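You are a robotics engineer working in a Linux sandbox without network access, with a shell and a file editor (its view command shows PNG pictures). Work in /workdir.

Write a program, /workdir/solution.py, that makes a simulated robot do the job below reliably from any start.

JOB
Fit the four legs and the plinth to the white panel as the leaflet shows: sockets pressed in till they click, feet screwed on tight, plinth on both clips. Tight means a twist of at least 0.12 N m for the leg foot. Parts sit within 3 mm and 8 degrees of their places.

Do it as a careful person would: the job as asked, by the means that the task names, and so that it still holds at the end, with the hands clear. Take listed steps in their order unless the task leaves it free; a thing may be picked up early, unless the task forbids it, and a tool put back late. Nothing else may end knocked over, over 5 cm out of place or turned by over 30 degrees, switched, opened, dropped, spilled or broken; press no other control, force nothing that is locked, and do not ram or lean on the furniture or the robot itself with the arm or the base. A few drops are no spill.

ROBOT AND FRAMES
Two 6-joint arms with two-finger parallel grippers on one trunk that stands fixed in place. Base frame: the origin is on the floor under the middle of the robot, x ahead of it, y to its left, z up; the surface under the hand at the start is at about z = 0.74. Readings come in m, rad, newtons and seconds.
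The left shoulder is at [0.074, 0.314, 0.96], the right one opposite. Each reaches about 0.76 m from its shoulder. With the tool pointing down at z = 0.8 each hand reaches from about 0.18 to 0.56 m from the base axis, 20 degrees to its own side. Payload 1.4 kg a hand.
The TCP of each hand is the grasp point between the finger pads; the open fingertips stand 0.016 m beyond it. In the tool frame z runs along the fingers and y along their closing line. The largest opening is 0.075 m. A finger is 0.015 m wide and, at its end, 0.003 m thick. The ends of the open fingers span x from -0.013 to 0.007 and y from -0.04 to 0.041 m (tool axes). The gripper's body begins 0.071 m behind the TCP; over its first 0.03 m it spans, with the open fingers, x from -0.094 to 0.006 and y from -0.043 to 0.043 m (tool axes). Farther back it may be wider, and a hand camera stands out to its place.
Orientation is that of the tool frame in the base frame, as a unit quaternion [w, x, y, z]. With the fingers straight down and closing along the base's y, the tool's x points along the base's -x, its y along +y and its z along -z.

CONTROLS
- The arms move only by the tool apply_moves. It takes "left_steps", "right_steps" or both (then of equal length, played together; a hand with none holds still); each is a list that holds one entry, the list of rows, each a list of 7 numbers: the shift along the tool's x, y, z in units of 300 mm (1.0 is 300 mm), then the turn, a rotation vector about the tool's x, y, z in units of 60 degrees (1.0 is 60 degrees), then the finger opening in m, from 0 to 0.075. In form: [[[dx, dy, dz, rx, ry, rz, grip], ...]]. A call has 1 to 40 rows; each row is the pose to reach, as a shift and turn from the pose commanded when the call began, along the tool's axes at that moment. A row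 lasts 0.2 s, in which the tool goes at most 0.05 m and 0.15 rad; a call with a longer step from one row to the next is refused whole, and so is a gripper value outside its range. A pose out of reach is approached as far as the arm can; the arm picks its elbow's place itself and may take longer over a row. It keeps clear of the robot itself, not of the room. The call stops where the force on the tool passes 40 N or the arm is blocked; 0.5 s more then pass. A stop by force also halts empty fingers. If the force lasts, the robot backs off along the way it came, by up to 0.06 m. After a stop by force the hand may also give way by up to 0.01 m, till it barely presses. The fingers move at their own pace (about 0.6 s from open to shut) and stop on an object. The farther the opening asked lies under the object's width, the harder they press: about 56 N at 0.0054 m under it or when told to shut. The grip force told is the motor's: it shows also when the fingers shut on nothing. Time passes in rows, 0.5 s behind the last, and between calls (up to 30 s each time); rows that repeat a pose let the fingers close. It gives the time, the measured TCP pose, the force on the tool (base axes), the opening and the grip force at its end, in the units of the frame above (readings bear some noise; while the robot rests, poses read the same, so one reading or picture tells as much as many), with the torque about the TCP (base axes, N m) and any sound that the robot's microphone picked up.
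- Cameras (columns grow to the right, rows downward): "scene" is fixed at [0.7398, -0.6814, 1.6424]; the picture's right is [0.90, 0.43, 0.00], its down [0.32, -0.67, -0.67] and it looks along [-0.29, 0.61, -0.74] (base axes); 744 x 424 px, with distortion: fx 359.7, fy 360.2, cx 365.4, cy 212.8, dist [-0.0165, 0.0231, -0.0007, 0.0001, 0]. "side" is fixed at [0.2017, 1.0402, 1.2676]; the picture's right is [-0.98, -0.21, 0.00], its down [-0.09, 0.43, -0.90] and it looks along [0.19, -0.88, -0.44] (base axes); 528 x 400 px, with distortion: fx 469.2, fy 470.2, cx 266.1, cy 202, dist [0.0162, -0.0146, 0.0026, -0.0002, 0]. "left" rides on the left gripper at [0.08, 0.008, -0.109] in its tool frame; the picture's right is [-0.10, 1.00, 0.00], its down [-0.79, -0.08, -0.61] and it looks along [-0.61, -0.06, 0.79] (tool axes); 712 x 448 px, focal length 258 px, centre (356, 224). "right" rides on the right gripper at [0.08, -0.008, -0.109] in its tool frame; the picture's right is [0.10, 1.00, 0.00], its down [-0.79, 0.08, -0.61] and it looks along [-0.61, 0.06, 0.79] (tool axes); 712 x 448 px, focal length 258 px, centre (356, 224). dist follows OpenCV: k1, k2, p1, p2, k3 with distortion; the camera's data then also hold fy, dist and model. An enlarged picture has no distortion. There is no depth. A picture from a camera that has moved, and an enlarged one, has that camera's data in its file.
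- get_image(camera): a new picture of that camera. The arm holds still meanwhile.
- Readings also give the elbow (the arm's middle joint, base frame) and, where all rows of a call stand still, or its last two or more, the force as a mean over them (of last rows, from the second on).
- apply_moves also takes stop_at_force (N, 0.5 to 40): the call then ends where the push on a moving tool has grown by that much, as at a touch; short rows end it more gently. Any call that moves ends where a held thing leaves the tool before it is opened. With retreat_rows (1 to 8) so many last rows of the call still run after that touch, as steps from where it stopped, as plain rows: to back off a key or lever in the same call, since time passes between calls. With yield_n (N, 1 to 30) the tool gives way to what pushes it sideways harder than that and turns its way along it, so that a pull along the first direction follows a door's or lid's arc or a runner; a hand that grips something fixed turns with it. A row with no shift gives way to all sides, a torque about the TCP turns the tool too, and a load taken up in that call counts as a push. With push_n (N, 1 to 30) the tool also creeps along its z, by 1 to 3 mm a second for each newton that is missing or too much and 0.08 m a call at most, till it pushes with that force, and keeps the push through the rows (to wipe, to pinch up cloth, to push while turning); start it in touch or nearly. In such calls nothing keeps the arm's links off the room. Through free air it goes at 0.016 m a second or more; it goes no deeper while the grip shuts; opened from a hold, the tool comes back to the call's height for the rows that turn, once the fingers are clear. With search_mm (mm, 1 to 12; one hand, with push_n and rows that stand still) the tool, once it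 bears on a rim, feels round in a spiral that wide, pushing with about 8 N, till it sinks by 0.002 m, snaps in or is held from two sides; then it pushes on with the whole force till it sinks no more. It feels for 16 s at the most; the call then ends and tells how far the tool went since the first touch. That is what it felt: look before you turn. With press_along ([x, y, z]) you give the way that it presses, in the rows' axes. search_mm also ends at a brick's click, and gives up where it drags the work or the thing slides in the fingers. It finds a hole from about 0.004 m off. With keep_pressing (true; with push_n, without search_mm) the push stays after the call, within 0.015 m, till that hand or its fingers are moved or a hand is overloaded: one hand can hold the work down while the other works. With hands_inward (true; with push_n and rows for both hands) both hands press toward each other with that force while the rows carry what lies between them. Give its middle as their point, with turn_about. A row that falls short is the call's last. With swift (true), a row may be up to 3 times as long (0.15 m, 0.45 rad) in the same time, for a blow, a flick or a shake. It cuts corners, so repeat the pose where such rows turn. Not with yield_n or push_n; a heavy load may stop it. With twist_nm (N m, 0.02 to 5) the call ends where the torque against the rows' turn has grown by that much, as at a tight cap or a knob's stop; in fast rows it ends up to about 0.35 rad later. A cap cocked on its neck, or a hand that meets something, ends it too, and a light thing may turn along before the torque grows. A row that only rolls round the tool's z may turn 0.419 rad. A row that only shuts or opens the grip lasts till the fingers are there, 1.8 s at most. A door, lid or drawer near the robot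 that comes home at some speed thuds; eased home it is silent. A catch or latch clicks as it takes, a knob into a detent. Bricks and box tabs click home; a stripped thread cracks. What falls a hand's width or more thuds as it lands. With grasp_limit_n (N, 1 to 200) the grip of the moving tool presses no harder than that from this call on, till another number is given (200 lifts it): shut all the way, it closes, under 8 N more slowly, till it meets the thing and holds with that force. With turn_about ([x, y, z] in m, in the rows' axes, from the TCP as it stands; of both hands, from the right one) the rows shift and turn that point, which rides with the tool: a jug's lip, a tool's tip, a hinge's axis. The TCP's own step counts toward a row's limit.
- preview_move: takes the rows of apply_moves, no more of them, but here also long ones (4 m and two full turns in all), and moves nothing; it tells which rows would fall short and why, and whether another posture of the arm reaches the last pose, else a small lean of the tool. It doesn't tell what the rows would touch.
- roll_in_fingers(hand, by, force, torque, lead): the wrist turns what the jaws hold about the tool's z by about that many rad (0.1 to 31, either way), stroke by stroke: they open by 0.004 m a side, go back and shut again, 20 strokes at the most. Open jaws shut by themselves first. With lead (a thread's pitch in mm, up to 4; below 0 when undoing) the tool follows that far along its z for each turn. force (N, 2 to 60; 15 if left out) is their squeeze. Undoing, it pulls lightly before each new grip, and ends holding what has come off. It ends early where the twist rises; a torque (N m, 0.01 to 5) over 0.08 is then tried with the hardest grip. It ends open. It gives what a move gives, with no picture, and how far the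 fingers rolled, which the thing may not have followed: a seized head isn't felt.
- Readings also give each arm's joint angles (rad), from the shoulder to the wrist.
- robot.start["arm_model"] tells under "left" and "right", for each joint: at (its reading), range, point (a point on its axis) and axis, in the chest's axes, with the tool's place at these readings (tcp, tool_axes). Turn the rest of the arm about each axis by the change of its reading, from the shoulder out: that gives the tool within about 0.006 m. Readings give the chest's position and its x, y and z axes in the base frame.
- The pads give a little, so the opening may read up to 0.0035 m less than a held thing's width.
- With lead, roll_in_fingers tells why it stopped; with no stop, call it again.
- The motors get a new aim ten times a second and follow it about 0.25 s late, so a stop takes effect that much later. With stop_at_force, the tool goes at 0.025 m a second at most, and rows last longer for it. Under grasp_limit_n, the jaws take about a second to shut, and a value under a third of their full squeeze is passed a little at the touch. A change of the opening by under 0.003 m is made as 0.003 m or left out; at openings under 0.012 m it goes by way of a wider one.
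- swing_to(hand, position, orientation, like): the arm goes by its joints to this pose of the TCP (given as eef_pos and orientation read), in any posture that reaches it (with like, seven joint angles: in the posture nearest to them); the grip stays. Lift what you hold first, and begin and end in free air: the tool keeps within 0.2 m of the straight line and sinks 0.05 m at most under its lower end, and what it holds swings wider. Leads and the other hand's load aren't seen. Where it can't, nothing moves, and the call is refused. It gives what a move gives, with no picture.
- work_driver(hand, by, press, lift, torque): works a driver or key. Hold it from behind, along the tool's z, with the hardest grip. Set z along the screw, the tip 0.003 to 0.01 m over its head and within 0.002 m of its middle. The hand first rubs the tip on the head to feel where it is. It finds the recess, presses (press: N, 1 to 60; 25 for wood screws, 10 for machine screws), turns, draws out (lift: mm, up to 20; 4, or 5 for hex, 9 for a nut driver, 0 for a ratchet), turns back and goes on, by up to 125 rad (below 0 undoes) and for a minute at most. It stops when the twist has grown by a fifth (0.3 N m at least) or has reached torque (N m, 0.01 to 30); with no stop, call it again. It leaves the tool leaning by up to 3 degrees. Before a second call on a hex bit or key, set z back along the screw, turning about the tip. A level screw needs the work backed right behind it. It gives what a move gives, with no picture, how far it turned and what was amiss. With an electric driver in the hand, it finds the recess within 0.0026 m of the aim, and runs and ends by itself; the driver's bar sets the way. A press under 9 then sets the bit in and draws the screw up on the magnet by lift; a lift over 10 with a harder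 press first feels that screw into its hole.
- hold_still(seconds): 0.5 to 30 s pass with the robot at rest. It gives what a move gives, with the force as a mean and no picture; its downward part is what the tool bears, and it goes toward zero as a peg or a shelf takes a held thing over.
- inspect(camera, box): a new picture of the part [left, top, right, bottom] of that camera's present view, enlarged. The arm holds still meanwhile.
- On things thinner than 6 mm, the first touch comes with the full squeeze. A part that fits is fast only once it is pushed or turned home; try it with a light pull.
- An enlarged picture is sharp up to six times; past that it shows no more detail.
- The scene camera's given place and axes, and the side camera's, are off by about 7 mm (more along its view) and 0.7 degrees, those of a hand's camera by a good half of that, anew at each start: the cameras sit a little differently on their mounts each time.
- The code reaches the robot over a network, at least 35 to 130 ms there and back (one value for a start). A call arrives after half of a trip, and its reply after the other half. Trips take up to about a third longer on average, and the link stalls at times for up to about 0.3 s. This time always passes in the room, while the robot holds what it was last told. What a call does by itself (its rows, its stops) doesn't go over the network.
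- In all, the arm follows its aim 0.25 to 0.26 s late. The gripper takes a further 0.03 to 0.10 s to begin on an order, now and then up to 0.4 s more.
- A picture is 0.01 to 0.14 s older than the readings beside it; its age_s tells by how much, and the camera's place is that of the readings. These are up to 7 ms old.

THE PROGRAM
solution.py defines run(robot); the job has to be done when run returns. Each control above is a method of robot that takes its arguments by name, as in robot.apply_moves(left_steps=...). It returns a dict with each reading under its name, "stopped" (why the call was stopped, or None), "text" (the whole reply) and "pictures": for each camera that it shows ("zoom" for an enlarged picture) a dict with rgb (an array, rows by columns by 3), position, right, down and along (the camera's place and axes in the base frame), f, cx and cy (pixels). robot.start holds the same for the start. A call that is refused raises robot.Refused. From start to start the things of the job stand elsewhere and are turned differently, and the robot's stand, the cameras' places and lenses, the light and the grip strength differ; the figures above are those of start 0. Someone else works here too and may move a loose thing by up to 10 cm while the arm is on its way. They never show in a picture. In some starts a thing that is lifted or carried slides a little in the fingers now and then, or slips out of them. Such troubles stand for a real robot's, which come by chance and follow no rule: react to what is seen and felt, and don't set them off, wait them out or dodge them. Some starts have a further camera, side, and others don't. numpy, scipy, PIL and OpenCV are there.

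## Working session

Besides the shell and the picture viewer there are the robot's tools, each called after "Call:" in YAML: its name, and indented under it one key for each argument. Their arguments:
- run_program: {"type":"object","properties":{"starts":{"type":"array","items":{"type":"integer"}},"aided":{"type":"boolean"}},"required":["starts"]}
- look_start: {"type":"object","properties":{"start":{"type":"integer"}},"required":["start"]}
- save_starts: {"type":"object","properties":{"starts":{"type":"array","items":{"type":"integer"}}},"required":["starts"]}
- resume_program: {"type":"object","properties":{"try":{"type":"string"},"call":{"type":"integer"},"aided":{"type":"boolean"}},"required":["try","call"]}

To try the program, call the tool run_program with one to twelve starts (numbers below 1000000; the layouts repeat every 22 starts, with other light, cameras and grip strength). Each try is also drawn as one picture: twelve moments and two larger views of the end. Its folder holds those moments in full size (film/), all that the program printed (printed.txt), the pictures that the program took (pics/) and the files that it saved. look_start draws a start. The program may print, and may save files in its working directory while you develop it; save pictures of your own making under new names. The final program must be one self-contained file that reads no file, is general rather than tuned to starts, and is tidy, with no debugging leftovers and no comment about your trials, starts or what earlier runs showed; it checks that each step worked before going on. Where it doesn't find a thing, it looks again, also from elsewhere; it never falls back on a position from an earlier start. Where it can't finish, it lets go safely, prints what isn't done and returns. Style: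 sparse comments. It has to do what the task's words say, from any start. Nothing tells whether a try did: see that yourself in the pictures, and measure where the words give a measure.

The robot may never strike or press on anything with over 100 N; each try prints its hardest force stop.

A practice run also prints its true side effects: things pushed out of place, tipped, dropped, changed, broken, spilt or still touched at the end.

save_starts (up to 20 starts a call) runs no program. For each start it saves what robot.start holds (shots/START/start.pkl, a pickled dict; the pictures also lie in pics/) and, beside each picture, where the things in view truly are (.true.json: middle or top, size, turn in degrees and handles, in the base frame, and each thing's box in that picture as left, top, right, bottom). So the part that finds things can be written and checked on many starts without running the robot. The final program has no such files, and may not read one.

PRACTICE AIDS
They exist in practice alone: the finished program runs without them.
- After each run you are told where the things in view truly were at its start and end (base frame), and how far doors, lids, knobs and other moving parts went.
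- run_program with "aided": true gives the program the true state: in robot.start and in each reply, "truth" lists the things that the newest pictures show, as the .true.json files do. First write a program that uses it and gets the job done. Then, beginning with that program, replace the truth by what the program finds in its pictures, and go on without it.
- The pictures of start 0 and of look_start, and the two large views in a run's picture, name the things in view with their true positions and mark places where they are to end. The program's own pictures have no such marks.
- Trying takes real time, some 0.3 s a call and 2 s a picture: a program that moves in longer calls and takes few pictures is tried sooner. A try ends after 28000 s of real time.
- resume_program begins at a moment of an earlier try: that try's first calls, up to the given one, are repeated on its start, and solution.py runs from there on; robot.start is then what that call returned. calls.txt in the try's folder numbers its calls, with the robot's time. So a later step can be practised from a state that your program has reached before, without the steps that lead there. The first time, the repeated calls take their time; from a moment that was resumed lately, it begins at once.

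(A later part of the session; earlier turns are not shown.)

```bash
cd /workdir/dev; cat p3_vision.py p4_arm.py
```

```text
# ---------------------------------------------------------------- pictures and model fitting

class View:
    """A picture, its camera's pose, and the bodies of the robot that hide a part of it."""

    def __init__(self, picture, T, hidden=()):
        self.rgb, self.T, self.hidden = np.asarray(picture["rgb"]), T, list(hidden)
        self.f, self.centre = picture["f"], np.array([picture["cx"], picture["cy"]]) - PIXEL_ORIGIN
        self.size = np.array(self.rgb.shape[1::-1])

    @property
    def eye(self):
        return self.T[:3, 3]

    def covered(self, bodies):
        """The pixels in which the bodies lie."""
        mask = np.zeros(self.rgb.shape[:2], np.uint8)
        for body in bodies:
            for solid in body.solids:
                pixels, depth = self.project(apply(body.T, solid.skin(10 * MM)))
                if (depth > 0.01).sum() > 2:
                    cv2.fillConvexPoly(mask, cv2.convexHull(np.int32(8 * pixels[depth > 0.01])), 1, shift=3)
        return mask

    def uncovered(self, bodies=()):
        return 1 - cv2.dilate(self.covered(self.hidden + list(bodies)), np.ones((5, 5), np.uint8))

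    def from_above(self, image, grid):
        """The image's values on a level grid of points; zero where the picture doesn't show them."""
        corner = np.array([grid[0, 1] - grid[0, 0], grid[1, 0] - grid[0, 0], grid[0, 0] - self.eye])
        lens = np.array([[self.f, 0, self.centre[0]], [0, self.f, self.centre[1]], [0, 0, 1]])
        values = cv2.warpPerspective(image, lens @ (corner @ self.T[:3, :3]).T, grid.shape[1::-1],
                                     flags=cv2.INTER_NEAREST | cv2.WARP_INVERSE_MAP)
        x, y, z = grid[:, :1, 0] - self.eye[0], grid[:1, :, 1] - self.eye[1], grid[0, 0, 2] - self.eye[2]
        ahead = x * self.T[0, 2] + y * self.T[1, 2] + z * self.T[2, 2]
        values[(ahead < 0.03) | (x * x + y * y + z * z > 0.65 ** 2)] = 0
        return values

    def project(self, points):
        p = (np.asarray(points) - self.eye) @ self.T[:3, :3]
        return self.centre + self.f * p[..., :2] / np.maximum(p[..., 2:], 1e-3), p[..., 2]

    def rays(self, pixels):
        return unit(np.c_[(pixels - self.centre) / self.f, np.ones(len(pixels))]) @ self.T[:3, :3].T

    def inside(self, pixels, border=1):
        return ((pixels >= border) & (pixels < self.size - 1 - border)).all(-1)

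    def shows(self, points, others=()):
        """Which points lie in the picture with nothing in front of them."""
        pixels, depth = self.project(points)
        front = trace(self.eye, unit(points - self.eye), self.hidden + list(others))[0]
        return self.inside(pixels) & (depth > 0.02) & (front > norm(points - self.eye))


PIXEL_ORIGIN = 0.5


def trace(eye, rays, bodies):
    """For each ray the distance to the first body, that body's number and its expected colour."""
    depth, owner, colour = np.full(len(rays), np.inf), np.full(len(rays), -1), np.tile(WOOD, (len(rays), 1))
    for k, body in enumerate(bodies):
        to = body.middle - eye
        near = np.flatnonzero((to @ to - np.maximum(rays @ to, 0) ** 2) < body.radius ** 2 * 1.1)
        if not len(near):
            continue
        R = body.T[:3, :3]
        o, d = (eye - body.T[:3, 3]) @ R, rays[near] @ R
        for solid in body.solids:
            t, normal, light = solid.hit(o, d)
            first = t < depth[near]
            if first.any():
                up = np.clip(normal[first] @ R[2], -0.2, 1)[:, None]
                i = near[first]
                depth[i], owner[i] = t[first], k
                colour[i] = (solid.side + up * (solid.colour - solid.side)) * light[first, None]
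    return depth, owner, colour


def expected_edges(body, view, others, step, outline, vague=False):
    """The body's edge points that should show: places, pixels, normals and colour steps across them.

    With vague, a faint outline has a step of zero, which stands for any step.
    """
    local_eye = apply(inv(body.T), view.eye)
    points, tangents = (np.vstack(v) for v in zip(*(s.edges(local_eye, step) for s in body.solids)))
    points, tangents = apply(body.T, points), tangents @ body.T[:3, :3].T
    pixels, depth = view.project(points)
    keep = view.inside(pixels, 4) & (depth > 0.03)
    points, tangents, pixels, depth = points[keep], tangents[keep], pixels[keep], depth[keep]
    normals = unit(view.project(points + 1e-5 * tangents)[0] - pixels)[:, ::-1] * [1, -1]
    aside = normals * (0.12 * MM * view.f / depth)[:, None]
    bodies = [body] + list(others) + view.hidden
    far, owner, colour = trace(view.eye, view.rays(np.vstack([pixels - aside, pixels + aside])), bodies)
    far, owner, colour = far.reshape(2, -1), owner.reshape(2, -1), colour.reshape(2, -1, 3)
    behind = far - norm(points - view.eye)
    change = np.log(colour[1] + 10) - np.log(colour[0] + 10)
    faint = vague & (norm(change) < 0.8) & (behind.max(0) > 0.008)
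    change[faint] = 0
    keep = (owner == 0).any(0) & (behind > -MM).any(0) & (owner <= len(others)).all(0)
    keep &= faint | (norm(change) > (0.8 if outline else 0.3))
    return points[keep], pixels[keep], normals[keep], change[keep]


def find_edges(view, pixels, normals, change, reach):
    """How far along its normal each expected edge lies in the picture, and how plain it is there."""
    pitch = max(0.5, reach / 20)
    s = np.arange(-int(reach / pitch) - 5, int(reach / pitch) + 6) * pitch
    along = normals[:, ::-1] * [1, -1]
    profile = 0
    for side in (-1.0, 0.0, 1.0):
        at = ((pixels + side * along)[:, None] + s[:, None] * normals[:, None]).astype(np.float32)
        profile = profile + cv2.remap(view.rgb, at, None, cv2.INTER_LINEAR, borderMode=cv2.BORDER_REPLICATE) / 3.0
    level, faint = np.log(profile + 10), ~change.any(1, keepdims=True)
    steps = level[:, 6:] - level[:, :-6]
    rise = np.where(faint, norm(steps), (steps * unit(change)[:, None]).sum(2)) / np.where(faint, 0.7, norm(change)[:, None])
    peak = (rise[:, 1:-1] >= rise[:, :-2]) & (rise[:, 1:-1] >= rise[:, 2:])
    merit = np.minimum(rise[:, 1:-1], 0.5) * peak * (1 - 0.5 * (s[4:-4] / s[-4]) ** 2)
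    best, rows = merit.argmax(1), np.arange(len(pixels))
    level = (profile * unit(np.where(faint, steps[rows, best + 1], change))[:, None]).sum(2)
    slope = (level[:, 2:] - level[:, :-2])[rows[:, None], best[:, None] + np.arange(7)]
    weight = np.maximum(slope - 0.5 * slope.max(1, keepdims=True), 0) + 1e-9
    offset = s[best + 4] + (weight * np.arange(-3, 4)).sum(1) / weight.sum(1) * pitch
    return offset, merit[rows, best]


def refine(body, views, doubt, others=(), reaches=(6, 3, 1.5, 1), play=0.01, step=2.5 * MM, vague=False):
    """Fits the body's pose to its edges in the views, each of which may be off by about play (mm).

    doubt is the spread of the pose that the body has now (mm and degrees, world axes) or its 6 x 6 information.
    Returns the share of the expected edges that were found in place, their number and the fit's information.
    """
    prior, views, n = body.T.copy(), [copy.copy(view) for view in views], 2 * len(views)
    if np.ndim(doubt) == 1:
        doubt = np.diag((np.array(doubt) * np.repeat([MM, DEG], 3)) ** -2.0)
    doubt = block_diag(doubt, np.eye(n) / (play * MM) ** 2)
    found, count, information, slid = 0.0, 0, np.zeros((6, 6)), np.zeros(n)
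    sizes = [view.f / norm(body.middle - view.eye) for view in views]
    for reach in reaches:
        rows = []
        for k, view in enumerate(views):
            points, pixels, normals, change = expected_edges(body, view, others, step, reach > 4, vague)
            if len(points):
                p = (points - view.eye) @ view.T[:3, :3]
                scale = view.f / p[:, 2]
                miss, merit = find_edges(view, pixels, normals, change, max(2.0, reach * MM * np.median(scale)))
                across = np.c_[normals, -(normals * p[:, :2]).sum(1) / p[:, 2]] * scale[:, None] @ view.T[:3, :3].T
                J = np.c_[across, np.cross(points - body.T[:3, 3], across), normals * sizes[k] @ np.eye(2, n, 2 * k)]
                rows.append((J, miss, merit > 0.1, scale, (norm(change) > 0.8) | ~change.any(1)))
        if not rows:
            return 0.0, 0, information[:6, :6]
        J, miss, plain, scale, strong = (np.concatenate(v) for v in zip(*rows))
        noise = 0.3 + 0.12 * MM * scale
        d, pull = np.zeros(6 + n), doubt @ np.r_[gap(body.T, prior), -slid]
        for soft in (1.0, 0.7, 0.45, 0.3, 0.2, 0.2):
            width = np.maximum(noise * 1.5, soft * reach * MM * scale)
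            weight = plain / (1 + ((miss - J @ d) / width) ** 2) ** 2 / (noise + width / 3) ** 2 / 4
            information = J.T @ (J * weight[:, None])
            d = np.linalg.solve(information + doubt, J.T @ (weight * miss) + pull)
        body.T, slid = nudged(body.T, d[:3], d[3:6]), slid + d[6:]
        for view, size, shift in zip(views, sizes, d[6:].reshape(-1, 2)):
            view.centre = view.centre + size * shift
        agree = plain & (abs(miss - J @ d) < 2.2 * noise)
        count, weight = int(agree.sum()), np.where(strong, 1, 0.15)
        found = agree @ weight / weight.sum()
    return found, count, information[:6, :6]


def hinged(body, frame, spreads):
    """Information on the body's pose from spreads (mm, degrees) along and about a frame's axes."""
    lever = block_diag(frame[:3, :3].T, frame[:3, :3].T)
    lever[:3, 3:] = frame[:3, :3].T @ np.cross(frame[:3, 3] - body.T[:3, 3], np.eye(3))
    return lever.T @ np.diag((np.array(spreads) * np.repeat([MM, DEG], 3)) ** -2.0) @ lever


# ---------------------------------------------------------------- one arm

FRICTION = np.array([3, 13, 15, 11, 9, 9]) * 1e-3
# Spread of what the readings miss: joint zeros, flex, play, base shift and tilt, camera shift and turn.
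READING_ERRORS = np.array([20, 20, 20, 60, 50, 50, 0.01, 2, 3, 10, 20, 0.01, 2, 1, 1, 1, 1.5, 1.5,
                           12, 12, 5, 6, 10, 0.01, 4, 4, 4, 10, 10, 10]) * 1e-3
WIDEST = 0.075


def camera_pose(picture):
    axes = np.array([picture["right"], picture["down"], picture["along"]]).T
    return pose(picture["position"], Rotation.from_matrix(axes).as_matrix())


class Arm:
    """Moves one arm in true room coordinates and takes pictures with its camera."""

    def __init__(self, robot, side):
        self.robot, self.side, self.sign = robot, side, 1 if side == "left" else -1
        self.base = np.array([0.06, 0.3 * self.sign, 0.96])
        self.errors, self.sightings = np.zeros(len(READING_ERRORS)), []
        self.q, self.way, self.aim = None, np.zeros(6), None
        self.lag = {1: FRICTION.copy(), -1: -FRICTION}
        self.held, self.grip = None, WIDEST
        self.note(robot.start)
        self.lens = robot.start["pictures"][side]
        camera, tool = camera_pose(self.lens), chain(self.base, self.q)[0]
        self.mount = pose([0.08, 0.008 * self.sign, -0.1095], (inv(tool) @ camera)[:3, :3])
        self.skew = (tool @ self.mount)[:3, 3] - camera[:3, 3]

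    def note(self, reply):
        self.reply, self.width = reply, reply[self.side + "_gripper_width"]
        self.force = np.array(reply[self.side + "_contact_force"])
        R = Rotation.from_quat(np.roll(reply[self.side + "_orientation"], -1)).as_matrix()
        self.arrive(pose(reply[self.side + "_eef_pos"], R))

    def arrive(self, T):
        q = joints_for(self.base, T)
        if np.isfinite(q).all():
            if self.q is not None:
                self.way = np.where(abs(q - self.q) > 0.006, np.sign(q - self.q), self.way)
            self.q = q

    # The true hand differs from the readings; a few pictures of the panel tell how.

    def truly(self, q, way=0.0, errors=None):
        e = self.errors if errors is None else errors
        q = q + e[:6] + e[6:12] * own_weight(self.base, q) + e[12:18] * way
        return pose(self.base + e[18:21], turn(e[21:24])) @ chain(np.zeros(3), q)[0]

    def joints(self, T):
        e = self.errors
        q = joints_for(np.zeros(3), inv(pose(self.base + e[18:21], turn(e[21:24]))) @ T) - e[:6]
        return q - e[6:12] * own_weight(self.base, q)

    def true_mount(self, errors=None):
        e = self.errors if errors is None else errors
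        return nudged(self.mount, e[24:27], e[27:30])

    @property
    def T(self):
        return self.truly(self.q, self.way)

    def calibrate(self, panel, movable):
        """Fits the reading errors to the sightings of the panel, and its place too if it is movable."""
        q, way, seen, root = (np.array(v) for v in zip(*self.sightings))

        def placed(x):
            return nudged(panel.T, x[-3:] * [1, 1, 0], Z * x[-1]) if movable else panel.T

        def misses(x):
            errors = x[:-3] * READING_ERRORS
            found, P = self.truly(q, way, errors) @ self.true_mount(errors) @ seen, placed(x)
            miss = np.c_[found[:, :3, 3] - P[:3, 3], turn_of(found[:, :3, :3] @ P[:3, :3].T)]
            miss = (root @ miss[..., None]).ravel()
            return np.r_[miss / (1 + miss ** 2 / 9) ** 0.25, x]

        x = least_squares(misses, np.r_[self.errors / READING_ERRORS, 0, 0, 0], method="lm").x
        self.errors, panel.T = x[:-3] * READING_ERRORS, placed(x)

    # Pictures.

    def own_bodies(self, T):
        return [Body("hand", T, fingers(self.width, 1.5)), Body("hand", T, HOUSING)]

    def look(self, points=None):
        """A picture from the hand, enlarged round the points if some are given."""
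        if points is None:
            picture = self.robot.get_image(camera=self.side)["pictures"][self.side]
        else:
            whole = View(self.lens, self.T @ self.true_mount())
            pixels = whole.project(points)[0]
            low, high = np.clip([pixels.min(0), pixels.max(0)], 0, whole.size)
            half = whole.size * np.clip(((high - low) / whole.size).max(), 1 / 6, 1) / 2
            middle = np.clip((low + high) / 2, half, whole.size - half)
            frame = [int(round(v)) for v in (*(middle - half), *(middle + half))]
            picture = self.robot.inspect(camera=self.side, box=frame)["pictures"]["zoom"]
        self.arrive(nudged(camera_pose(picture), self.skew) @ inv(self.mount))
        view = View(picture, self.T @ self.true_mount(), self.own_bodies(self.T))
        view.q, view.way, view.width = self.q, self.way, self.width
        return view

    # Motion.

    def call(self, name, **arguments):
        try:
            self.note(getattr(self.robot, name)(**arguments))
        except self.robot.Refused as refusal:
            raise Trouble(f"{name} was refused: {refusal}") from None
        stopped = self.reply["stopped"] or ("fell short" if " short" in self.reply["text"] else "")
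        if stopped:
            self.aim = None
        if "left the tool" in stopped:
            raise Slipped("a part slipped out of the fingers")
        return stopped

    def take_aim(self):
        """Makes the command known again after a stop."""
        T = chain(self.base, self.q)[0]
        try:
            self.call("swing_to", hand=self.side, position=T[:3, 3].tolist(),
                      orientation=np.roll(Rotation.from_matrix(T[:3, :3]).as_quat(), 1).tolist())
        except Slipped:
            raise
        except Trouble:
            pass
        self.aim = joints_for(self.base, T)

    def command(self, aims, grip=None, **options):
        """Sends one row for each set of joint angles; tells why the arm stopped early, if it did."""
        if self.aim is None:
            self.take_aim()
        self.grip = self.grip if grip is None else grip
        aims = np.array(aims)
        while len(aims):
            steps = inv(chain(self.base, self.aim)[0]) @ chain(self.base, aims[:40])[0]
            turns = turn_of(steps)
            n = max(1, int(np.cumprod(norm(turns) < 1.5).sum()))
            rows = np.c_[steps[:n, :3, 3] / 0.3, turns[:n] / (60 * DEG), np.full(n, self.grip)]
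            stopped = self.call("apply_moves", **{self.side + "_steps": [rows.tolist()]}, **options)
            if stopped:
                return stopped
            self.aim, aims = aims[n - 1], aims[n:]
        return ""

    def paced(self, path, speed):
        """Rows along a path of joint angles that start and end gently."""
        path = np.array(path)
        dense = np.vstack([np.linspace(a, b, 12, endpoint=False) for a, b in zip(path, path[1:])] + [path[-1:]])
        T = chain(self.base, dense)[0]
        shifts = norm(np.diff(T[:, :3, 3], axis=0))
        turns = norm(turn_of(T[1:, :3, :3] @ T[:-1, :3, :3].transpose(0, 2, 1)))
        length = np.r_[0, np.cumsum(np.maximum(shifts / 0.042, turns / 0.125) / speed + 1e-9)]
        n = int(np.ceil(length[-1] + 0.8)) if length[-1] > 0.5 else 1
        strides = np.r_[0.6, np.ones(n - 2), 0.6] if n > 1 else np.ones(1)
        at = np.cumsum(strides) / strides.sum() * length[-1]
        return np.array([np.interp(at, length, joint) for joint in dense.T]).T

    def follow(self, path, speed=1.0, grip=None, push=None, **options):
        """Leads the joints along a path, with the command far enough ahead to beat their friction."""
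        if self.aim is None:
            self.take_aim()
        start = stuck = self.q
        aims, lead, way = [self.aim], self.aim - self.q, np.zeros(6)
        for q in self.paced([self.q, *path], speed * 0.9):
            moves = abs(q - stuck) > 0.002
            way, stuck = np.where(moves, np.sign(q - stuck), way), np.where(moves, q, stuck)
            lead = np.where(moves, np.where(way > 0, self.lag[1], self.lag[-1]), lead)
            aims.append(stuck + lead + (0 if push is None else self.rates(q).T @ push / STIFFNESS))
        aims = [row for a, b in zip(aims, aims[1:]) for row in self.split(a, b)]
        stopped = self.command(aims, grip, **options)
        if stopped and not options:
            raise Trouble(f"the {self.side} arm was stopped: {stopped}")
        if not stopped and push is None:
            for sign, lag in self.lag.items():
                lag += ((way == sign) & (sign * (self.q - start) > 0.05)) * 0.25 * np.clip(
                    self.aim - self.q - lag, -0.008, 0.008)
        return stopped

    def split(self, a, b):
        step = gap(*chain(self.base, [a, b])[0])
        return np.linspace(a, b, int(max(norm(step[:3]) / 0.047, norm(step[3:]) / 0.135)) + 2)[1:]

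    def line(self, T, start=None):
        """Joint angles along the straight way to T."""
        start = self.T if start is None else start
        n = int(norm(gap(start, T) * np.repeat([1, 0.2], 3)) / 0.02) + 1
        return self.joints(np.array([between(start, T, (i + 1) / n) for i in range(n)]))

    def glide(self, T, speed=0.5, grip=None, **options):
        path = self.line(T, self.truly(self.q))
        if slack(path).min() < -0.06:
            raise Trouble("a pose is out of reach")
        return self.follow(path, speed, grip, **options)

    def work_fingers(self, grip, **options):
        if self.aim is None:
            self.take_aim()
        self.command([self.aim] * 2, grip, **options)

    # Fine work with the end of the held part.

    @property
    def tip(self):
        return (self.T @ self.hold)[:3, 3]

    def rates(self, q=None):
        """How the tip shifts with each joint."""
        T, places, axes = chain(self.base, self.q if q is None else q)
        return np.cross(axes, (T @ self.hold)[:3, 3] - places).T

    def trim(self, target):
        """Turns the wrist, whose steps are the finest, till the shoulder alone would lower the tip onto the target."""
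        last = np.zeros(6)
        for _ in range(5):
            J = self.rates()
            onto_level = (np.eye(3) - np.outer(J[:, 1], Z) / J[2, 1])[:2]
            miss = onto_level @ (target - self.tip)
            log("trim", miss * 1e3, (self.tip - target)[2] * 1e3)
            if norm(miss) < 0.5 * MM:
                break
            step, aim = np.zeros(6), self.aim.copy()
            step[3:5] = np.linalg.solve(onto_level @ J[:, 3:5], miss)
            for k in np.flatnonzero(abs(step) > 0.0012):
                fresh = self.q[k] + step[k] + 0.5 * self.lag[np.sign(step[k])][k]
                aim[k] = aim[k] + step[k] if step[k] * last[k] > 0 else fresh
            self.command(np.linspace(self.aim, aim, 3)[1:])
            last = step

    def lower(self, level):
        """Brings the tip to the level by the shoulder alone."""
        self.follow([self.q + np.eye(6)[1] * (level - self.tip[2]) / self.rates()[2, 1]], 0.2)

    def bear(self, T, force, rows=3):
        """Commands the held part to T, and so much farther that its tip pushes with the force."""
        if self.aim is None:
            self.take_aim()
        aim = self.joints(T @ inv(self.hold)) + self.rates().T @ force / STIFFNESS
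        aim += (abs(aim - self.q) > 0.002) * np.where(aim > self.q, self.lag[1], self.lag[-1]) * [1, 1, 1, 0.5, 0.5, 0.5]
        rows = np.linspace(self.aim, aim, rows + 1)
        if slack(aim) < -0.15 or self.command([row for a, b in zip(rows, rows[1:]) for row in self.split(a, b)]):
            raise Trouble("the arm can't press there")

    def heard(self, sound):
        return any(line.startswith("heard") and sound in line for line in self.reply["text"].splitlines())
```

```bash
cd /workdir/dev; cat p5_room.py p6_find.py p7_grasp.py
```

```text
# ---------------------------------------------------------------- keeping clear

FIXTURES = [Body("robot", pose(), [box((-100, 145), (-410, 410), (700, 895))]),
            *(Body("robot", pose(), [Round(880, 1030, 62, BLACK, at=(60, y))]) for y in (300, -300)),
            Body("leaflet", pose(), [Block([(x, y, z) for y in (-900, 900) for x, z in
                                            ((745, 740), (860, 990), (950, 1500), (1100, 740))], WHITE)])]
UNSEEN = Body("unseen", pose(), [box((200, 800), (-750, 750), (740, 900))])
HAND_POINTS = np.vstack([solid.skin(16 * MM) for solid in HOUSING + CAMERA_ARM])
FINGER_POINTS = np.vstack([solid.skin(9 * MM) for solid in fingers(0.002)[::2]])


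def arm_cloud(arm, q, width):
    """Points and their radii that cover the hand and the links behind it, for joint angles q (n, 6)."""
    T = arm.truly(q)
    _, places, axes = chain(arm.base + arm.errors[18:21], q + arm.errors[:6])
    hand = np.vstack([FINGER_POINTS, HAND_POINTS]) @ T[:, :3, :3].transpose(0, 2, 1) + T[:, None, :3, 3]
    hand[:, :len(FINGER_POINTS)] += np.sign(FINGER_POINTS[:, 1:2]) * (T[:, :3, 1] * np.c_[width / 2 - MM])[:, None]
    motor = places[:, 4] + 0.045 * axes[:, 4]
    links = [places[:, 4], motor, (motor + places[:, 3]) / 2]
    links += [places[:, 3] + t * (places[:, 2] - places[:, 3]) for t in (0, 0.15, 0.3, 0.5, 0.75, 1)]
    radii = np.r_[np.zeros(hand.shape[1]), np.full(len(links), 0.042)]
    return np.concatenate([hand, np.stack(links, 1)], 1), radii


def clearance(points, radii, bodies, enough=0.04, table=True):
    """For each set of points (n, m, 3), the least distance to the table and the bodies."""
    radii, flat = np.broadcast_to(radii, points.shape[:2]).ravel(), points.reshape(-1, 3)
    columns, least = flat.T.copy(), np.minimum(flat[:, 2] - TABLE * table - radii, enough)
    for body in bodies:
        corners = apply(body.T, body.points)
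        low, high = corners.min(0) - enough, corners.max(0) + enough
        near = np.flatnonzero((columns[1] + radii > low[1]) & (columns[1] - radii < high[1]))
        for k in (2, 0):
            near = near[(columns[k, near] + radii[near] > low[k]) & (columns[k, near] - radii[near] < high[k])]
        if len(near):
            least[near] = np.minimum(least[near], body.distance(flat[near]) - radii[near])
    return least.reshape(points.shape[:2]).min(1)


def carried(arm, q, part, hold):
    T = arm.truly(q) @ hold
    return part.points @ T[:, :3, :3].transpose(0, 2, 1) + T[:, None, :3, 3]


def as_obstacle(arm, q, width):
    points, radii = arm_cloud(arm, q[None], width)
    links = [Body("link", pose(p)) for p in points[0][radii > 0]]
    return links + [Body("hand", arm.truly(q), fingers(width) + HOUSING + CAMERA_ARM)]


def route(arm, goal, bodies, start=None):
    """A way to the joint angles that keeps clear of the bodies, rising from the shoulder where need be."""
    start = arm.q if start is None else start

    def room(q):
        free = clearance(*arm_cloud(arm, q, arm.width), bodies)
        if arm.held:
            free = np.minimum(free, clearance(carried(arm, q, arm.held, arm.hold), 0.0, bodies))
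        return free

    def raised(q, by):
        return np.maximum(q - by * np.array([0, 1, -0.25 * (by > 0.5), 0, 0, 0]), np.minimum(LOW, q))

    ends = np.array([start, goal])
    tight, spots = room(ends), arm.truly(ends)[:, :3, 3]
    best = -np.inf, None
    for up, down in sorted(itertools.product((0, 0.12, 0.25, 0.45, 0.7), repeat=2), key=sum):
        path = [start, raised(start, up), raised(goal, down), goal]
        q = np.vstack([np.linspace(a, b, int(abs(b - a).max() / 0.05) + 2) for a, b in zip(path, path[1:])])
        away = norm(arm.truly(q)[:, None, :3, 3] - spots)
        wanted = np.minimum(0.03, (np.minimum(tight, 0.03) - 0.003 + 0.15 * away).min(1))
        spare = (room(q) - wanted).min()
        if spare > best[0]:
            best = spare, path[1:]
        if spare >= 0:
            break
    if best[0] < -0.015:
        raise Trouble(f"the {arm.side} arm finds no free way")
    return best[1]


def viewpoint(arm, target, heading, tilt, distance, aside=0.0):
    """Joint angles from which the camera sees the target, clear of the fingers."""
    R = pointing(heading, tilt)
    ray = arm.mount[:3, :3] @ unit(np.array([aside, -0.42, 1]))
    return arm.joints(pose(target - R @ (arm.mount[:3, 3] + ray * distance), R))


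def bearing(arm, point):
    return np.arctan2(point[1] - arm.base[1], point[0] - arm.base[0])


def lookout(arm, target, aside, tilt, distance, bodies):
    """The viewpoint nearest to the one asked for that the arm can take with room to spare."""
    for more, farther in sorted(itertools.product(range(0, 50, 5), (0, 0.03, 0.06, 0.1, -0.04)),
                                key=lambda change: change[0] + 400 * abs(change[1])):
        q = viewpoint(arm, target, bearing(arm, target) + aside * DEG, (tilt + more) * DEG, distance + farther)
        if slack(q) > 0.06 and clearance(*arm_cloud(arm, q[None], arm.width), bodies)[0] > 0.025:
            return q
    return None


# ---------------------------------------------------------------- finding things

PANEL_TOP = TABLE + 0.018


def square_grid(x, y):
    return np.stack(np.meshgrid(x, y, [0.0], indexing="ij"), -1)[:, :, 0]


def table_grid(pitch):
    return square_grid(np.arange(0.13, 0.82, pitch), np.arange(-0.78, 0.78, pitch))


def best_match(grid, layers, shapes, half, yaws):
    """Scores and yaws of the best match at each grid point; shapes(x, y) gives one kernel for each layer."""
    pitch = grid[1, 0, 0] - grid[0, 0, 0]
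    u = square_grid(*[np.arange(-int(half / pitch), int(half / pitch) + 1) * pitch] * 2)
    scores = np.array([sum(cv2.filter2D(layer.astype(np.float32), -1, kernel * 1.0, borderType=cv2.BORDER_CONSTANT)
                           for layer, kernel in zip(layers, shapes(*np.moveaxis(u @ turn(Z * yaw), -1, 0)[:2])))
                       for yaw in yaws])
    return scores.max(0), np.asarray(yaws)[scores.argmax(0)]


def peaks(score, least, apart, most):
    tops = np.argwhere((score == ndimage.maximum_filter(score, 2 * apart + 1)) & (score > least))
    return sorted(map(tuple, tops), key=lambda at: -score[at])[:most]


def share(mask):
    return mask / mask.sum()


def spot_panel(view):
    """The panel's rough pose: a white rectangle with a blue stripe."""
    grid = table_grid(0.005) + Z * PANEL_TOP
    rgb, ok = view.from_above(view.rgb, grid).astype(float), view.from_above(view.uncovered(), grid) > 0
    white = (rgb.min(2) > 0.72 * np.percentile(rgb.min(2)[ok], 98)) & ok
    blue = (rgb[..., 2] > 1.25 * rgb[..., 0] + 5) & ok

    def shapes(x, y):
        out = np.maximum(abs(x) - 0.135, abs(y) - 0.15)
        return np.where(out < 0, 1, -1 * (out < 0.04)), 20 * ((abs(x - 0.128) < 0.006) & (abs(y) < 0.15))

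    layers = np.where(white, 1.0, -0.5) * ok, cv2.GaussianBlur(blue * 1.0, (0, 0), 3)
    score, yaw = best_match(grid, layers, shapes, 0.24, np.arange(-30, 31, 3) * DEG)
    at = np.unravel_index(score.argmax(), score.shape)
    return pose(grid[at], turn(Z * yaw[at]))


def sight_panel(arm, view, guess, rough):
    """Adds the panel, as this view shows it, to the arm's sightings."""
    seen = Body("panel", guess)
    reaches = ((30, 25, 18, 12) if rough else ()) + (12, 8, 5, 3, 2, 1.5)
    found, count, information = refine(seen, [view], [25, 25, 25, 5, 5, 5], reaches=reaches, step=7 * MM)
    if found < 0.55 or count < 45:
        return False
    lever = np.eye(6)
    lever[:3, 3:] = np.cross(seen.T[:3, 3] - view.eye, np.eye(3))
    spread = np.linalg.inv(information + np.eye(6)) + lever @ np.diag(np.repeat([4e-4, 8e-4], 3) ** 2) @ lever.T
    arm.sightings.append((view.q, view.way, inv(view.T) @ seen.T, np.linalg.cholesky(np.linalg.inv(spread)).T))
    return True


BARE, DARK, LEAFY = 1, 2, 3


def tones(view):
    """The picture against the bare table's colour: lightness, greyness, and a class for each pixel."""
    grid = square_grid(np.arange(0.27, 0.7, 0.01), np.arange(-0.6, 0.6, 0.01)) + Z * TABLE
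    table = np.log(view.from_above(view.rgb * view.uncovered()[..., None], grid).reshape(-1, 3) + 8.0)
    wood = table[(table[:, 0] - table[:, 2] > 0.27) & (table[:, 0] - table[:, 1] < 0.33)]
    wood = np.median(wood, 0) if len(wood) > 20 else np.log(WOOD * 0.8)
    r, g, b = np.moveaxis(np.log(view.rgb + np.float32(8)) - np.float32(wood), -1, 0)
    kind = np.where((g < -1.0) | (b - r > 0.28) & (g < 0.05), DARK, BARE)
    kind[(g - r > 0.12) & (2 * g - r - b > 0.02) & (g > -1.2)] = LEAFY
    return np.clip(np.stack([128 + 100 * g, 128 + 100 * (b - r), kind * view.uncovered()], -1), 0, 255).astype(np.uint8)


class Survey:
    """What a set of views shows on the table."""

    def __init__(self, views):
        self.views, self.tones = views, [tones(view) for view in views]

    def hide(self, bodies):
        for view, image in zip(self.views, self.tones):
            image[..., 2] *= view.uncovered(bodies)

    def gather(self, grid):
        return np.moveaxis([view.from_above(image, grid) for view, image in zip(self.views, self.tones)], -1, 0)

    def filled(self, grid, kind):
        """In what share of the views the points are of this class."""
        classes = self.gather(grid)[2]
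        return (classes == kind).sum(0) / np.maximum((classes > 0).sum(0), 2.3)

    def surface(self, grid):
        """Mean lightness and greyness at the points, from the views in which no part hides them."""
        light, grey, classes = self.gather(grid)
        bare = classes == BARE
        return [((layer - np.float32(128)) * bare).sum(0) / (bare.sum(0) + 0.3) / 100 for layer in (light, grey)]

    def classes_at(self, points):
        found = []
        for view, image in zip(self.views, self.tones):
            pixels, depth = view.project(points)
            ok = view.inside(pixels) & (depth > 0.03)
            u, v = np.where(ok[:, None], pixels + 0.5, 0).astype(int).T
            found.append(image[v, u, 2] * ok)
        return np.array(found)

    def best_for(self, body):
        """The numbers of the views that show the body best."""
        shown = (self.classes_at(apply(body.T, body.points[::max(1, len(body.points) // 24)])) > 0).mean(1)
        worth = shown ** 3 / norm(body.middle - [view.eye for view in self.views])
        return [i for i in np.argsort(-worth)[:4] if worth[i] > 0.3]

    def fitted(self, body, others, doubt, reaches=(8, 5, 3, 1.5)):
        """Fits the body to the views that show it best; gives the share of its edges that were found."""
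        views = [self.views[i] for i in self.best_for(body)]
        near = [other for other in others if norm(other.middle - body.middle) < 0.2 + other.radius]
        found, count, _ = refine(body, views, doubt, near, reaches, 1.0, 4 * MM)
        return found if count > 30 and len(views) > 1 else 0.0

    def blocks(self):
        grid = table_grid(0.004)
        light, grey = self.surface(grid + Z * (TABLE + 0.02))

        def shapes(x, y):
            out = np.maximum(abs(x), abs(y)) - 0.075
            return [share(out < 0) - share((out > 0) & (out < 0.016))]

        warm = np.clip(0.5 * light - grey, 0, 0.25) * (grey < 0.1)
        score, yaw = best_match(grid, [warm], shapes, 0.13, np.arange(-45, 45, 3) * DEG)
        tops = sorted(peaks(score, 0.08, 35, 2), key=lambda at: at[1])
        return [Body(kind, pose(grid[at] + Z * TABLE, turn(Z * yaw[at])))
                for kind, at in zip(("high block", "block"), tops)]

    def plinth(self, others):
        grid = table_grid(0.004)

        def shapes(x, y):
            out = np.maximum(abs(x) - 0.008, abs(y) - 0.15)
            return [share(out < 0) - 0.5 * share((out > 0.004) & (out < 0.025))]

        top = self.filled(grid + Z * (TABLE + 0.151), LEAFY) ** 2
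        score, yaw = best_match(grid, [top], shapes, 0.18, np.arange(0, 180, 3) * DEG)
        for at in peaks(score, 0.2, 30, 2):
            sides = []
            for flip in (0, np.pi):
                T = pose(grid[at] + Z * (TABLE + 0.008), turn(Z * (yaw[at] + flip))) @ pose(-8 * MM * X)
                body = Body("plinth", T)
                found = self.fitted(body, others, [15, 15, 6, 2, 2, 5], (15, 12, 8, 5, 3, 1.5))
                rails = apply(body.T, [(-7 * MM, y * MM, SLOT_HEIGHT * MM) for y in (-110, -90, 90, 110)])
                facing = [(view.eye - body.middle) @ body.T[:3, 0] < -0.1 for view in self.views]
                classes = self.classes_at(rails)[facing]
                sides.append(((classes == DARK).sum() / ((classes > 0).sum() + 4), found, body))
            _, found, body = max(sides, key=lambda side: side[0])
            if found > 0.3:
                return body
        return None

    def clips(self, others):
        grid, candidates = table_grid(0.002), []

        def shapes(x, y):
            r, tab = np.hypot(x, y), (x > 0.02) & (x < 0.035) & (abs(y) < np.where(x > 0.031, 0.009, 0.003))
            return [share((abs(r - 0.0195) < 0.002) | tab) - 0.5 * share((abs(r - 0.0265) < 0.002) & ~tab)
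                    - 0.5 * share(abs(r - 0.013) < 0.002)]

        for level in (TABLE, PANEL_TOP + 0.002):
            light, grey = self.surface(grid + Z * (level + CLIP_TOP * MM))
            pale = np.clip(light, -0.3, 0.6) + np.minimum(grey, 0.6 - grey)
            score, yaw = best_match(grid, [pale], shapes, 0.04, np.arange(0, 360, 12) * DEG)
            candidates += [(score[at], pose(grid[at] + Z * level, turn(Z * yaw[at])))
                           for at in peaks(score, 0.08, 12, 6)]
        fits = []
        for _, T in sorted(candidates, key=lambda c: -c[0])[:8]:
            body = Body("clip", T)
            fits.append((self.fitted(body, others, [5, 5, 3, 3, 3, 12], (4, 3, 2, 1.5)), body))
        return fits

    def dark_guesses(self):
        """Resting poses that fill the space which is dark in all views, likeliest first."""
        pitch = 0.006
        grid, guesses = table_grid(pitch), []
        hull = [self.filled(grid + Z * (TABLE + z), DARK) ** 3 for z in np.arange(0.003, 0.165, pitch)]
        hull = np.pad(np.float32(hull), ((0, 4), (16, 16), (16, 16)))
        for kind in ("socket", "tube", "foot"):
            poses = resting_poses(kind)
            scores = np.zeros((len(poses), *grid.shape[:2]), np.float32)
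            for T, score in zip(poses, scores):
                for points, sign in zip(inside_and_outside(kind), (1, -1)):
                    cells = np.round(apply(T, points) / pitch - [-16, -16, 0.5]).astype(int)
                    cells = cells[cells[:, 2] >= 0]
                    score += sign / len(cells) * sum(hull[k, i:i + len(score), j:j + score.shape[1]]
                                                     for i, j, k in cells)
            for i, j in peaks(scores.max(0), 0.22, 5, 14):
                near = np.s_[max(i - 2, 0):i + 3, max(j - 2, 0):j + 3]
                for T, score in zip(poses, scores):
                    weight = np.exp(40 * score[near])[..., None]
                    at = (grid[near] * weight).sum((0, 1)) / weight.sum() + Z * TABLE
                    if score[near].max() > 0.6 * scores[:, i, j].max():
                        guesses.append((score[near].max() + 0.2 * (lean(T) < 0.1), kind, nudged(T, at)))
        return [guess[1:] for guess in sorted(guesses, key=lambda guess: -guess[0])]

    def dark_parts(self, others):
        fits = []
        for kind, T in self.dark_guesses():
            body = Body(kind, T)
            tried = [found for found, old in fits if norm(old.middle - body.middle) < 0.025]
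            taken = any(found > 0.68 and old.distance(body.middle) < 0.015 for found, old in fits)
            if not taken and len(tried) < 50 and len(fits) < 400:
                fits.append((self.fitted(body, others, [8, 8, 4, 12, 12, 12]), body))
        return fits

    def overlap(self, body, ground):
        """The dark and the bare area that the body covers in a mean view, in square metres."""
        sunk = any(under.distance(apply(body.T, 8 * MM * Z)) < 0 for under in ground)
        body = Body(body.kind, body.T, body.solids[sunk:])
        areas, seen = np.zeros(4), 0.01
        for i in self.best_for(body):
            view = self.views[i]
            inner = cv2.erode(view.covered([body]), np.ones((3, 3), np.uint8))
            counts, depth = np.bincount(self.tones[i][..., 2][inner > 0], minlength=4), view.project(body.middle)[1]
            areas += counts * (depth / view.f) ** 2 * depth / norm(body.middle - view.eye)
            seen += counts[1:].sum() / max(counts.sum(), 1)
        return areas[DARK] / seen, areas[BARE] / seen

    def parts(self, ground, fixed):
        """The loose parts on the table or the ground bodies, apart from the fixed ones."""
        self.hide(fixed)
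        parts, ranked = [], []
        for found, body in self.dark_parts(ground + fixed):
            if found > 0.4:
                dark, bare = self.overlap(body, ground)
                ranked.append((max(dark - bare, 0) * found ** 2, body, dark > 2.3 * bare))
        ranked += [(found * 1e-7, body, found > 0.5) for found, body in self.clips(ground + fixed)]
        for _, body, likely in sorted(ranked, key=lambda entry: -entry[0]):
            points = apply(body.T, inside_and_outside(body.kind)[0])
            if likely and all((other.distance(points) < 0).mean() < 0.1 for other in fixed + parts):
                body.found = self.fitted(body, ground + fixed + parts, [4, 4, 4, 6, 6, 6], (3, 1.5))
                body.pure = self.overlap(body, ground)
                if body.found > 0.4:
                    parts.append(body)
        return parts


RESTING_LEANS = {"socket": (0, 27, 103, 180), "tube": (0, 90), "foot": (0, 61, 90, 180), "clip": (0,)}


def resting(kind, tilt, heading):
    """The pose of a part that rests on the plane z = 0, with its middle over the origin."""
    body = Body(kind, pose(R=turn(Z * heading) @ turn(Y * tilt)))
    return nudged(body.T, -np.r_[body.middle[:2], apply(body.T, body.points)[:, 2].min()])


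@functools.cache
def resting_poses(kind):
    poses = []
    for tilt in RESTING_LEANS[kind]:
        levels = (0, 0.007, 0.018) if tilt == 0 else (0, 0.018) if tilt > 20 else (0,)
        for level, heading in itertools.product(levels, range(0, 360, 30 if tilt % 180 else 360)):
            poses.append(nudged(resting(kind, tilt * DEG, heading * DEG), Z * level))
    return poses


@functools.cache
def inside_and_outside(kind):
    body = Body(kind, pose())
    points = np.random.default_rng(0).uniform(body.points.min(0) - 0.014, body.points.max(0) + 0.014, (3000, 3))
    distance = body.distance(points)
    return points[distance < -MM][:60], points[(distance > 0.006) & (distance < 0.014)][:80]


# ---------------------------------------------------------------- choosing grasps

# Width between the fingers, height of the pinch on the part, and how far beyond the TCP the pinch lies (mm).
GRIPS = {"socket": (43, 30, 5), "tube": (34, 100, 0), "foot": (51, 38, 3), "clip": (42, 13, 9), "plinth": (16, 120, 0)}
FLAT = ("panel", "block", "high block", "robot")
AJAR = 0.018
# The last stations on the way to a grasp: back along the fingers, and up.
APPROACH, FROM_THE_SIDE = ((0.03, 0), (0.03, 0.05)), ((0.025, 0), (0.05, 0))


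@functools.cache
def grasps(kind):
    """Tool poses in the part's frame, and widths. The poses in one row hold the part alike."""
    width, height, beyond = GRIPS[kind]

    def row(tilt, headings, x=0.0, width=width):
        return np.array([pose(np.array([x, 0, height]) * MM, pointing(heading * DEG, tilt * DEG))
                         @ pose(np.array([2, 0, -beyond]) * MM) for heading in headings]), width * MM

    if kind == "clip":
        rows = [row(tilt, [heading], *((6.75, 55.5) if abs(heading) == 90 else ()))
                for tilt in (-25, 0, 20, 35, 42, 50) for heading in range(-180, 180, 15)]
        rows += [(pose(CLIP_TOP * MM * Z, turn(X * np.pi)) @ tools, width) for tools, width in rows]
    elif kind == "plinth":
        rows = [row(tilt, [heading], 8) for tilt in range(-40, 60, 10) for heading in (-90, 90)]
    else:
        rows = [row(tilt, range(0, 360, 10)) for tilt in [*range(-180, 180, 10), 15, 25, 35, 45, 55]]
    points = np.vstack([solid.skin(4 * MM) for solid in SHAPES[kind]])
    rows = [(tools, width) for tools, width in rows
            if Body("hand", tools[0], fingers(width + 2 * MM) + HOUSING + CAMERA_ARM).distance(points).min() > 0]
    return tuple(np.array(v) for v in zip(*rows))


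def round_grasps(places, beyond):
    """Tool poses round a part's axis, 10 degrees apart: one row for each tilt and height."""
    return np.array([[pose(height * MM * Z, pointing(heading * DEG, tilt * DEG)) @ pose(np.array([2, 0, -beyond]) * MM)
                      for heading in range(0, 360, 10)] for tilt, height in places])


TUBE_HOLDS = round_grasps(itertools.product((-70, -62, -54, -46, 70), (60, 72, 84)), 7)
FOOT_TURNS = round_grasps([(tilt, 38) for tilt in (0, 8, 16, 24, 32, 40, 48, 56, 64, 72)], 4)


def backed(T, back, up=0.0):
    """Tool poses drawn back along the fingers and raised."""
    T = T.copy()
    T[..., :3, 3] += up * Z - back * T[..., :3, 2]
    return T


def ratings(arm, tools, widths, bodies, rises=(), reserve=0.0, approach=APPROACH):
    """How well the arm can come to each tool pose with open fingers, and rise from it; -inf where it can't."""
    q = arm.joints(np.array([backed(tools, *way) for way in [(0, 0), *approach, *((0, up) for up in rises)]]))
    spare = slack(q).min(0)
    rating = np.full(spare.shape, -np.inf)
    able = (spare > 0.03) & (tools[..., 2, 2] < -0.3) & (q[..., 2].min(0) > LOW[2] + reserve)
    if able.any():
        q = q[:, able]
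        cloud = arm_cloud(arm, q.reshape(-1, 6), np.tile(np.broadcast_to(widths, len(tools))[able.nonzero()[0]] + AJAR, len(q)))
        flat, loose = (clearance(*cloud, [body for body in bodies if (body.kind in FLAT) == low], enough, low)
                       .reshape(len(q), -1).min(0) for low, enough in ((True, 0.005), (False, 0.013)))
        ease = np.minimum(spare[able] / 0.25, 1) - np.arccos(-tools[able][:, 2, 2]) - abs(q[0, :, 4:]) @ [0.6, 0.15]
        rating[able] = np.where((flat > MM) & (loose > 2 * MM), 150 * loose + 100 * flat + ease, -np.inf)
    return rating
```

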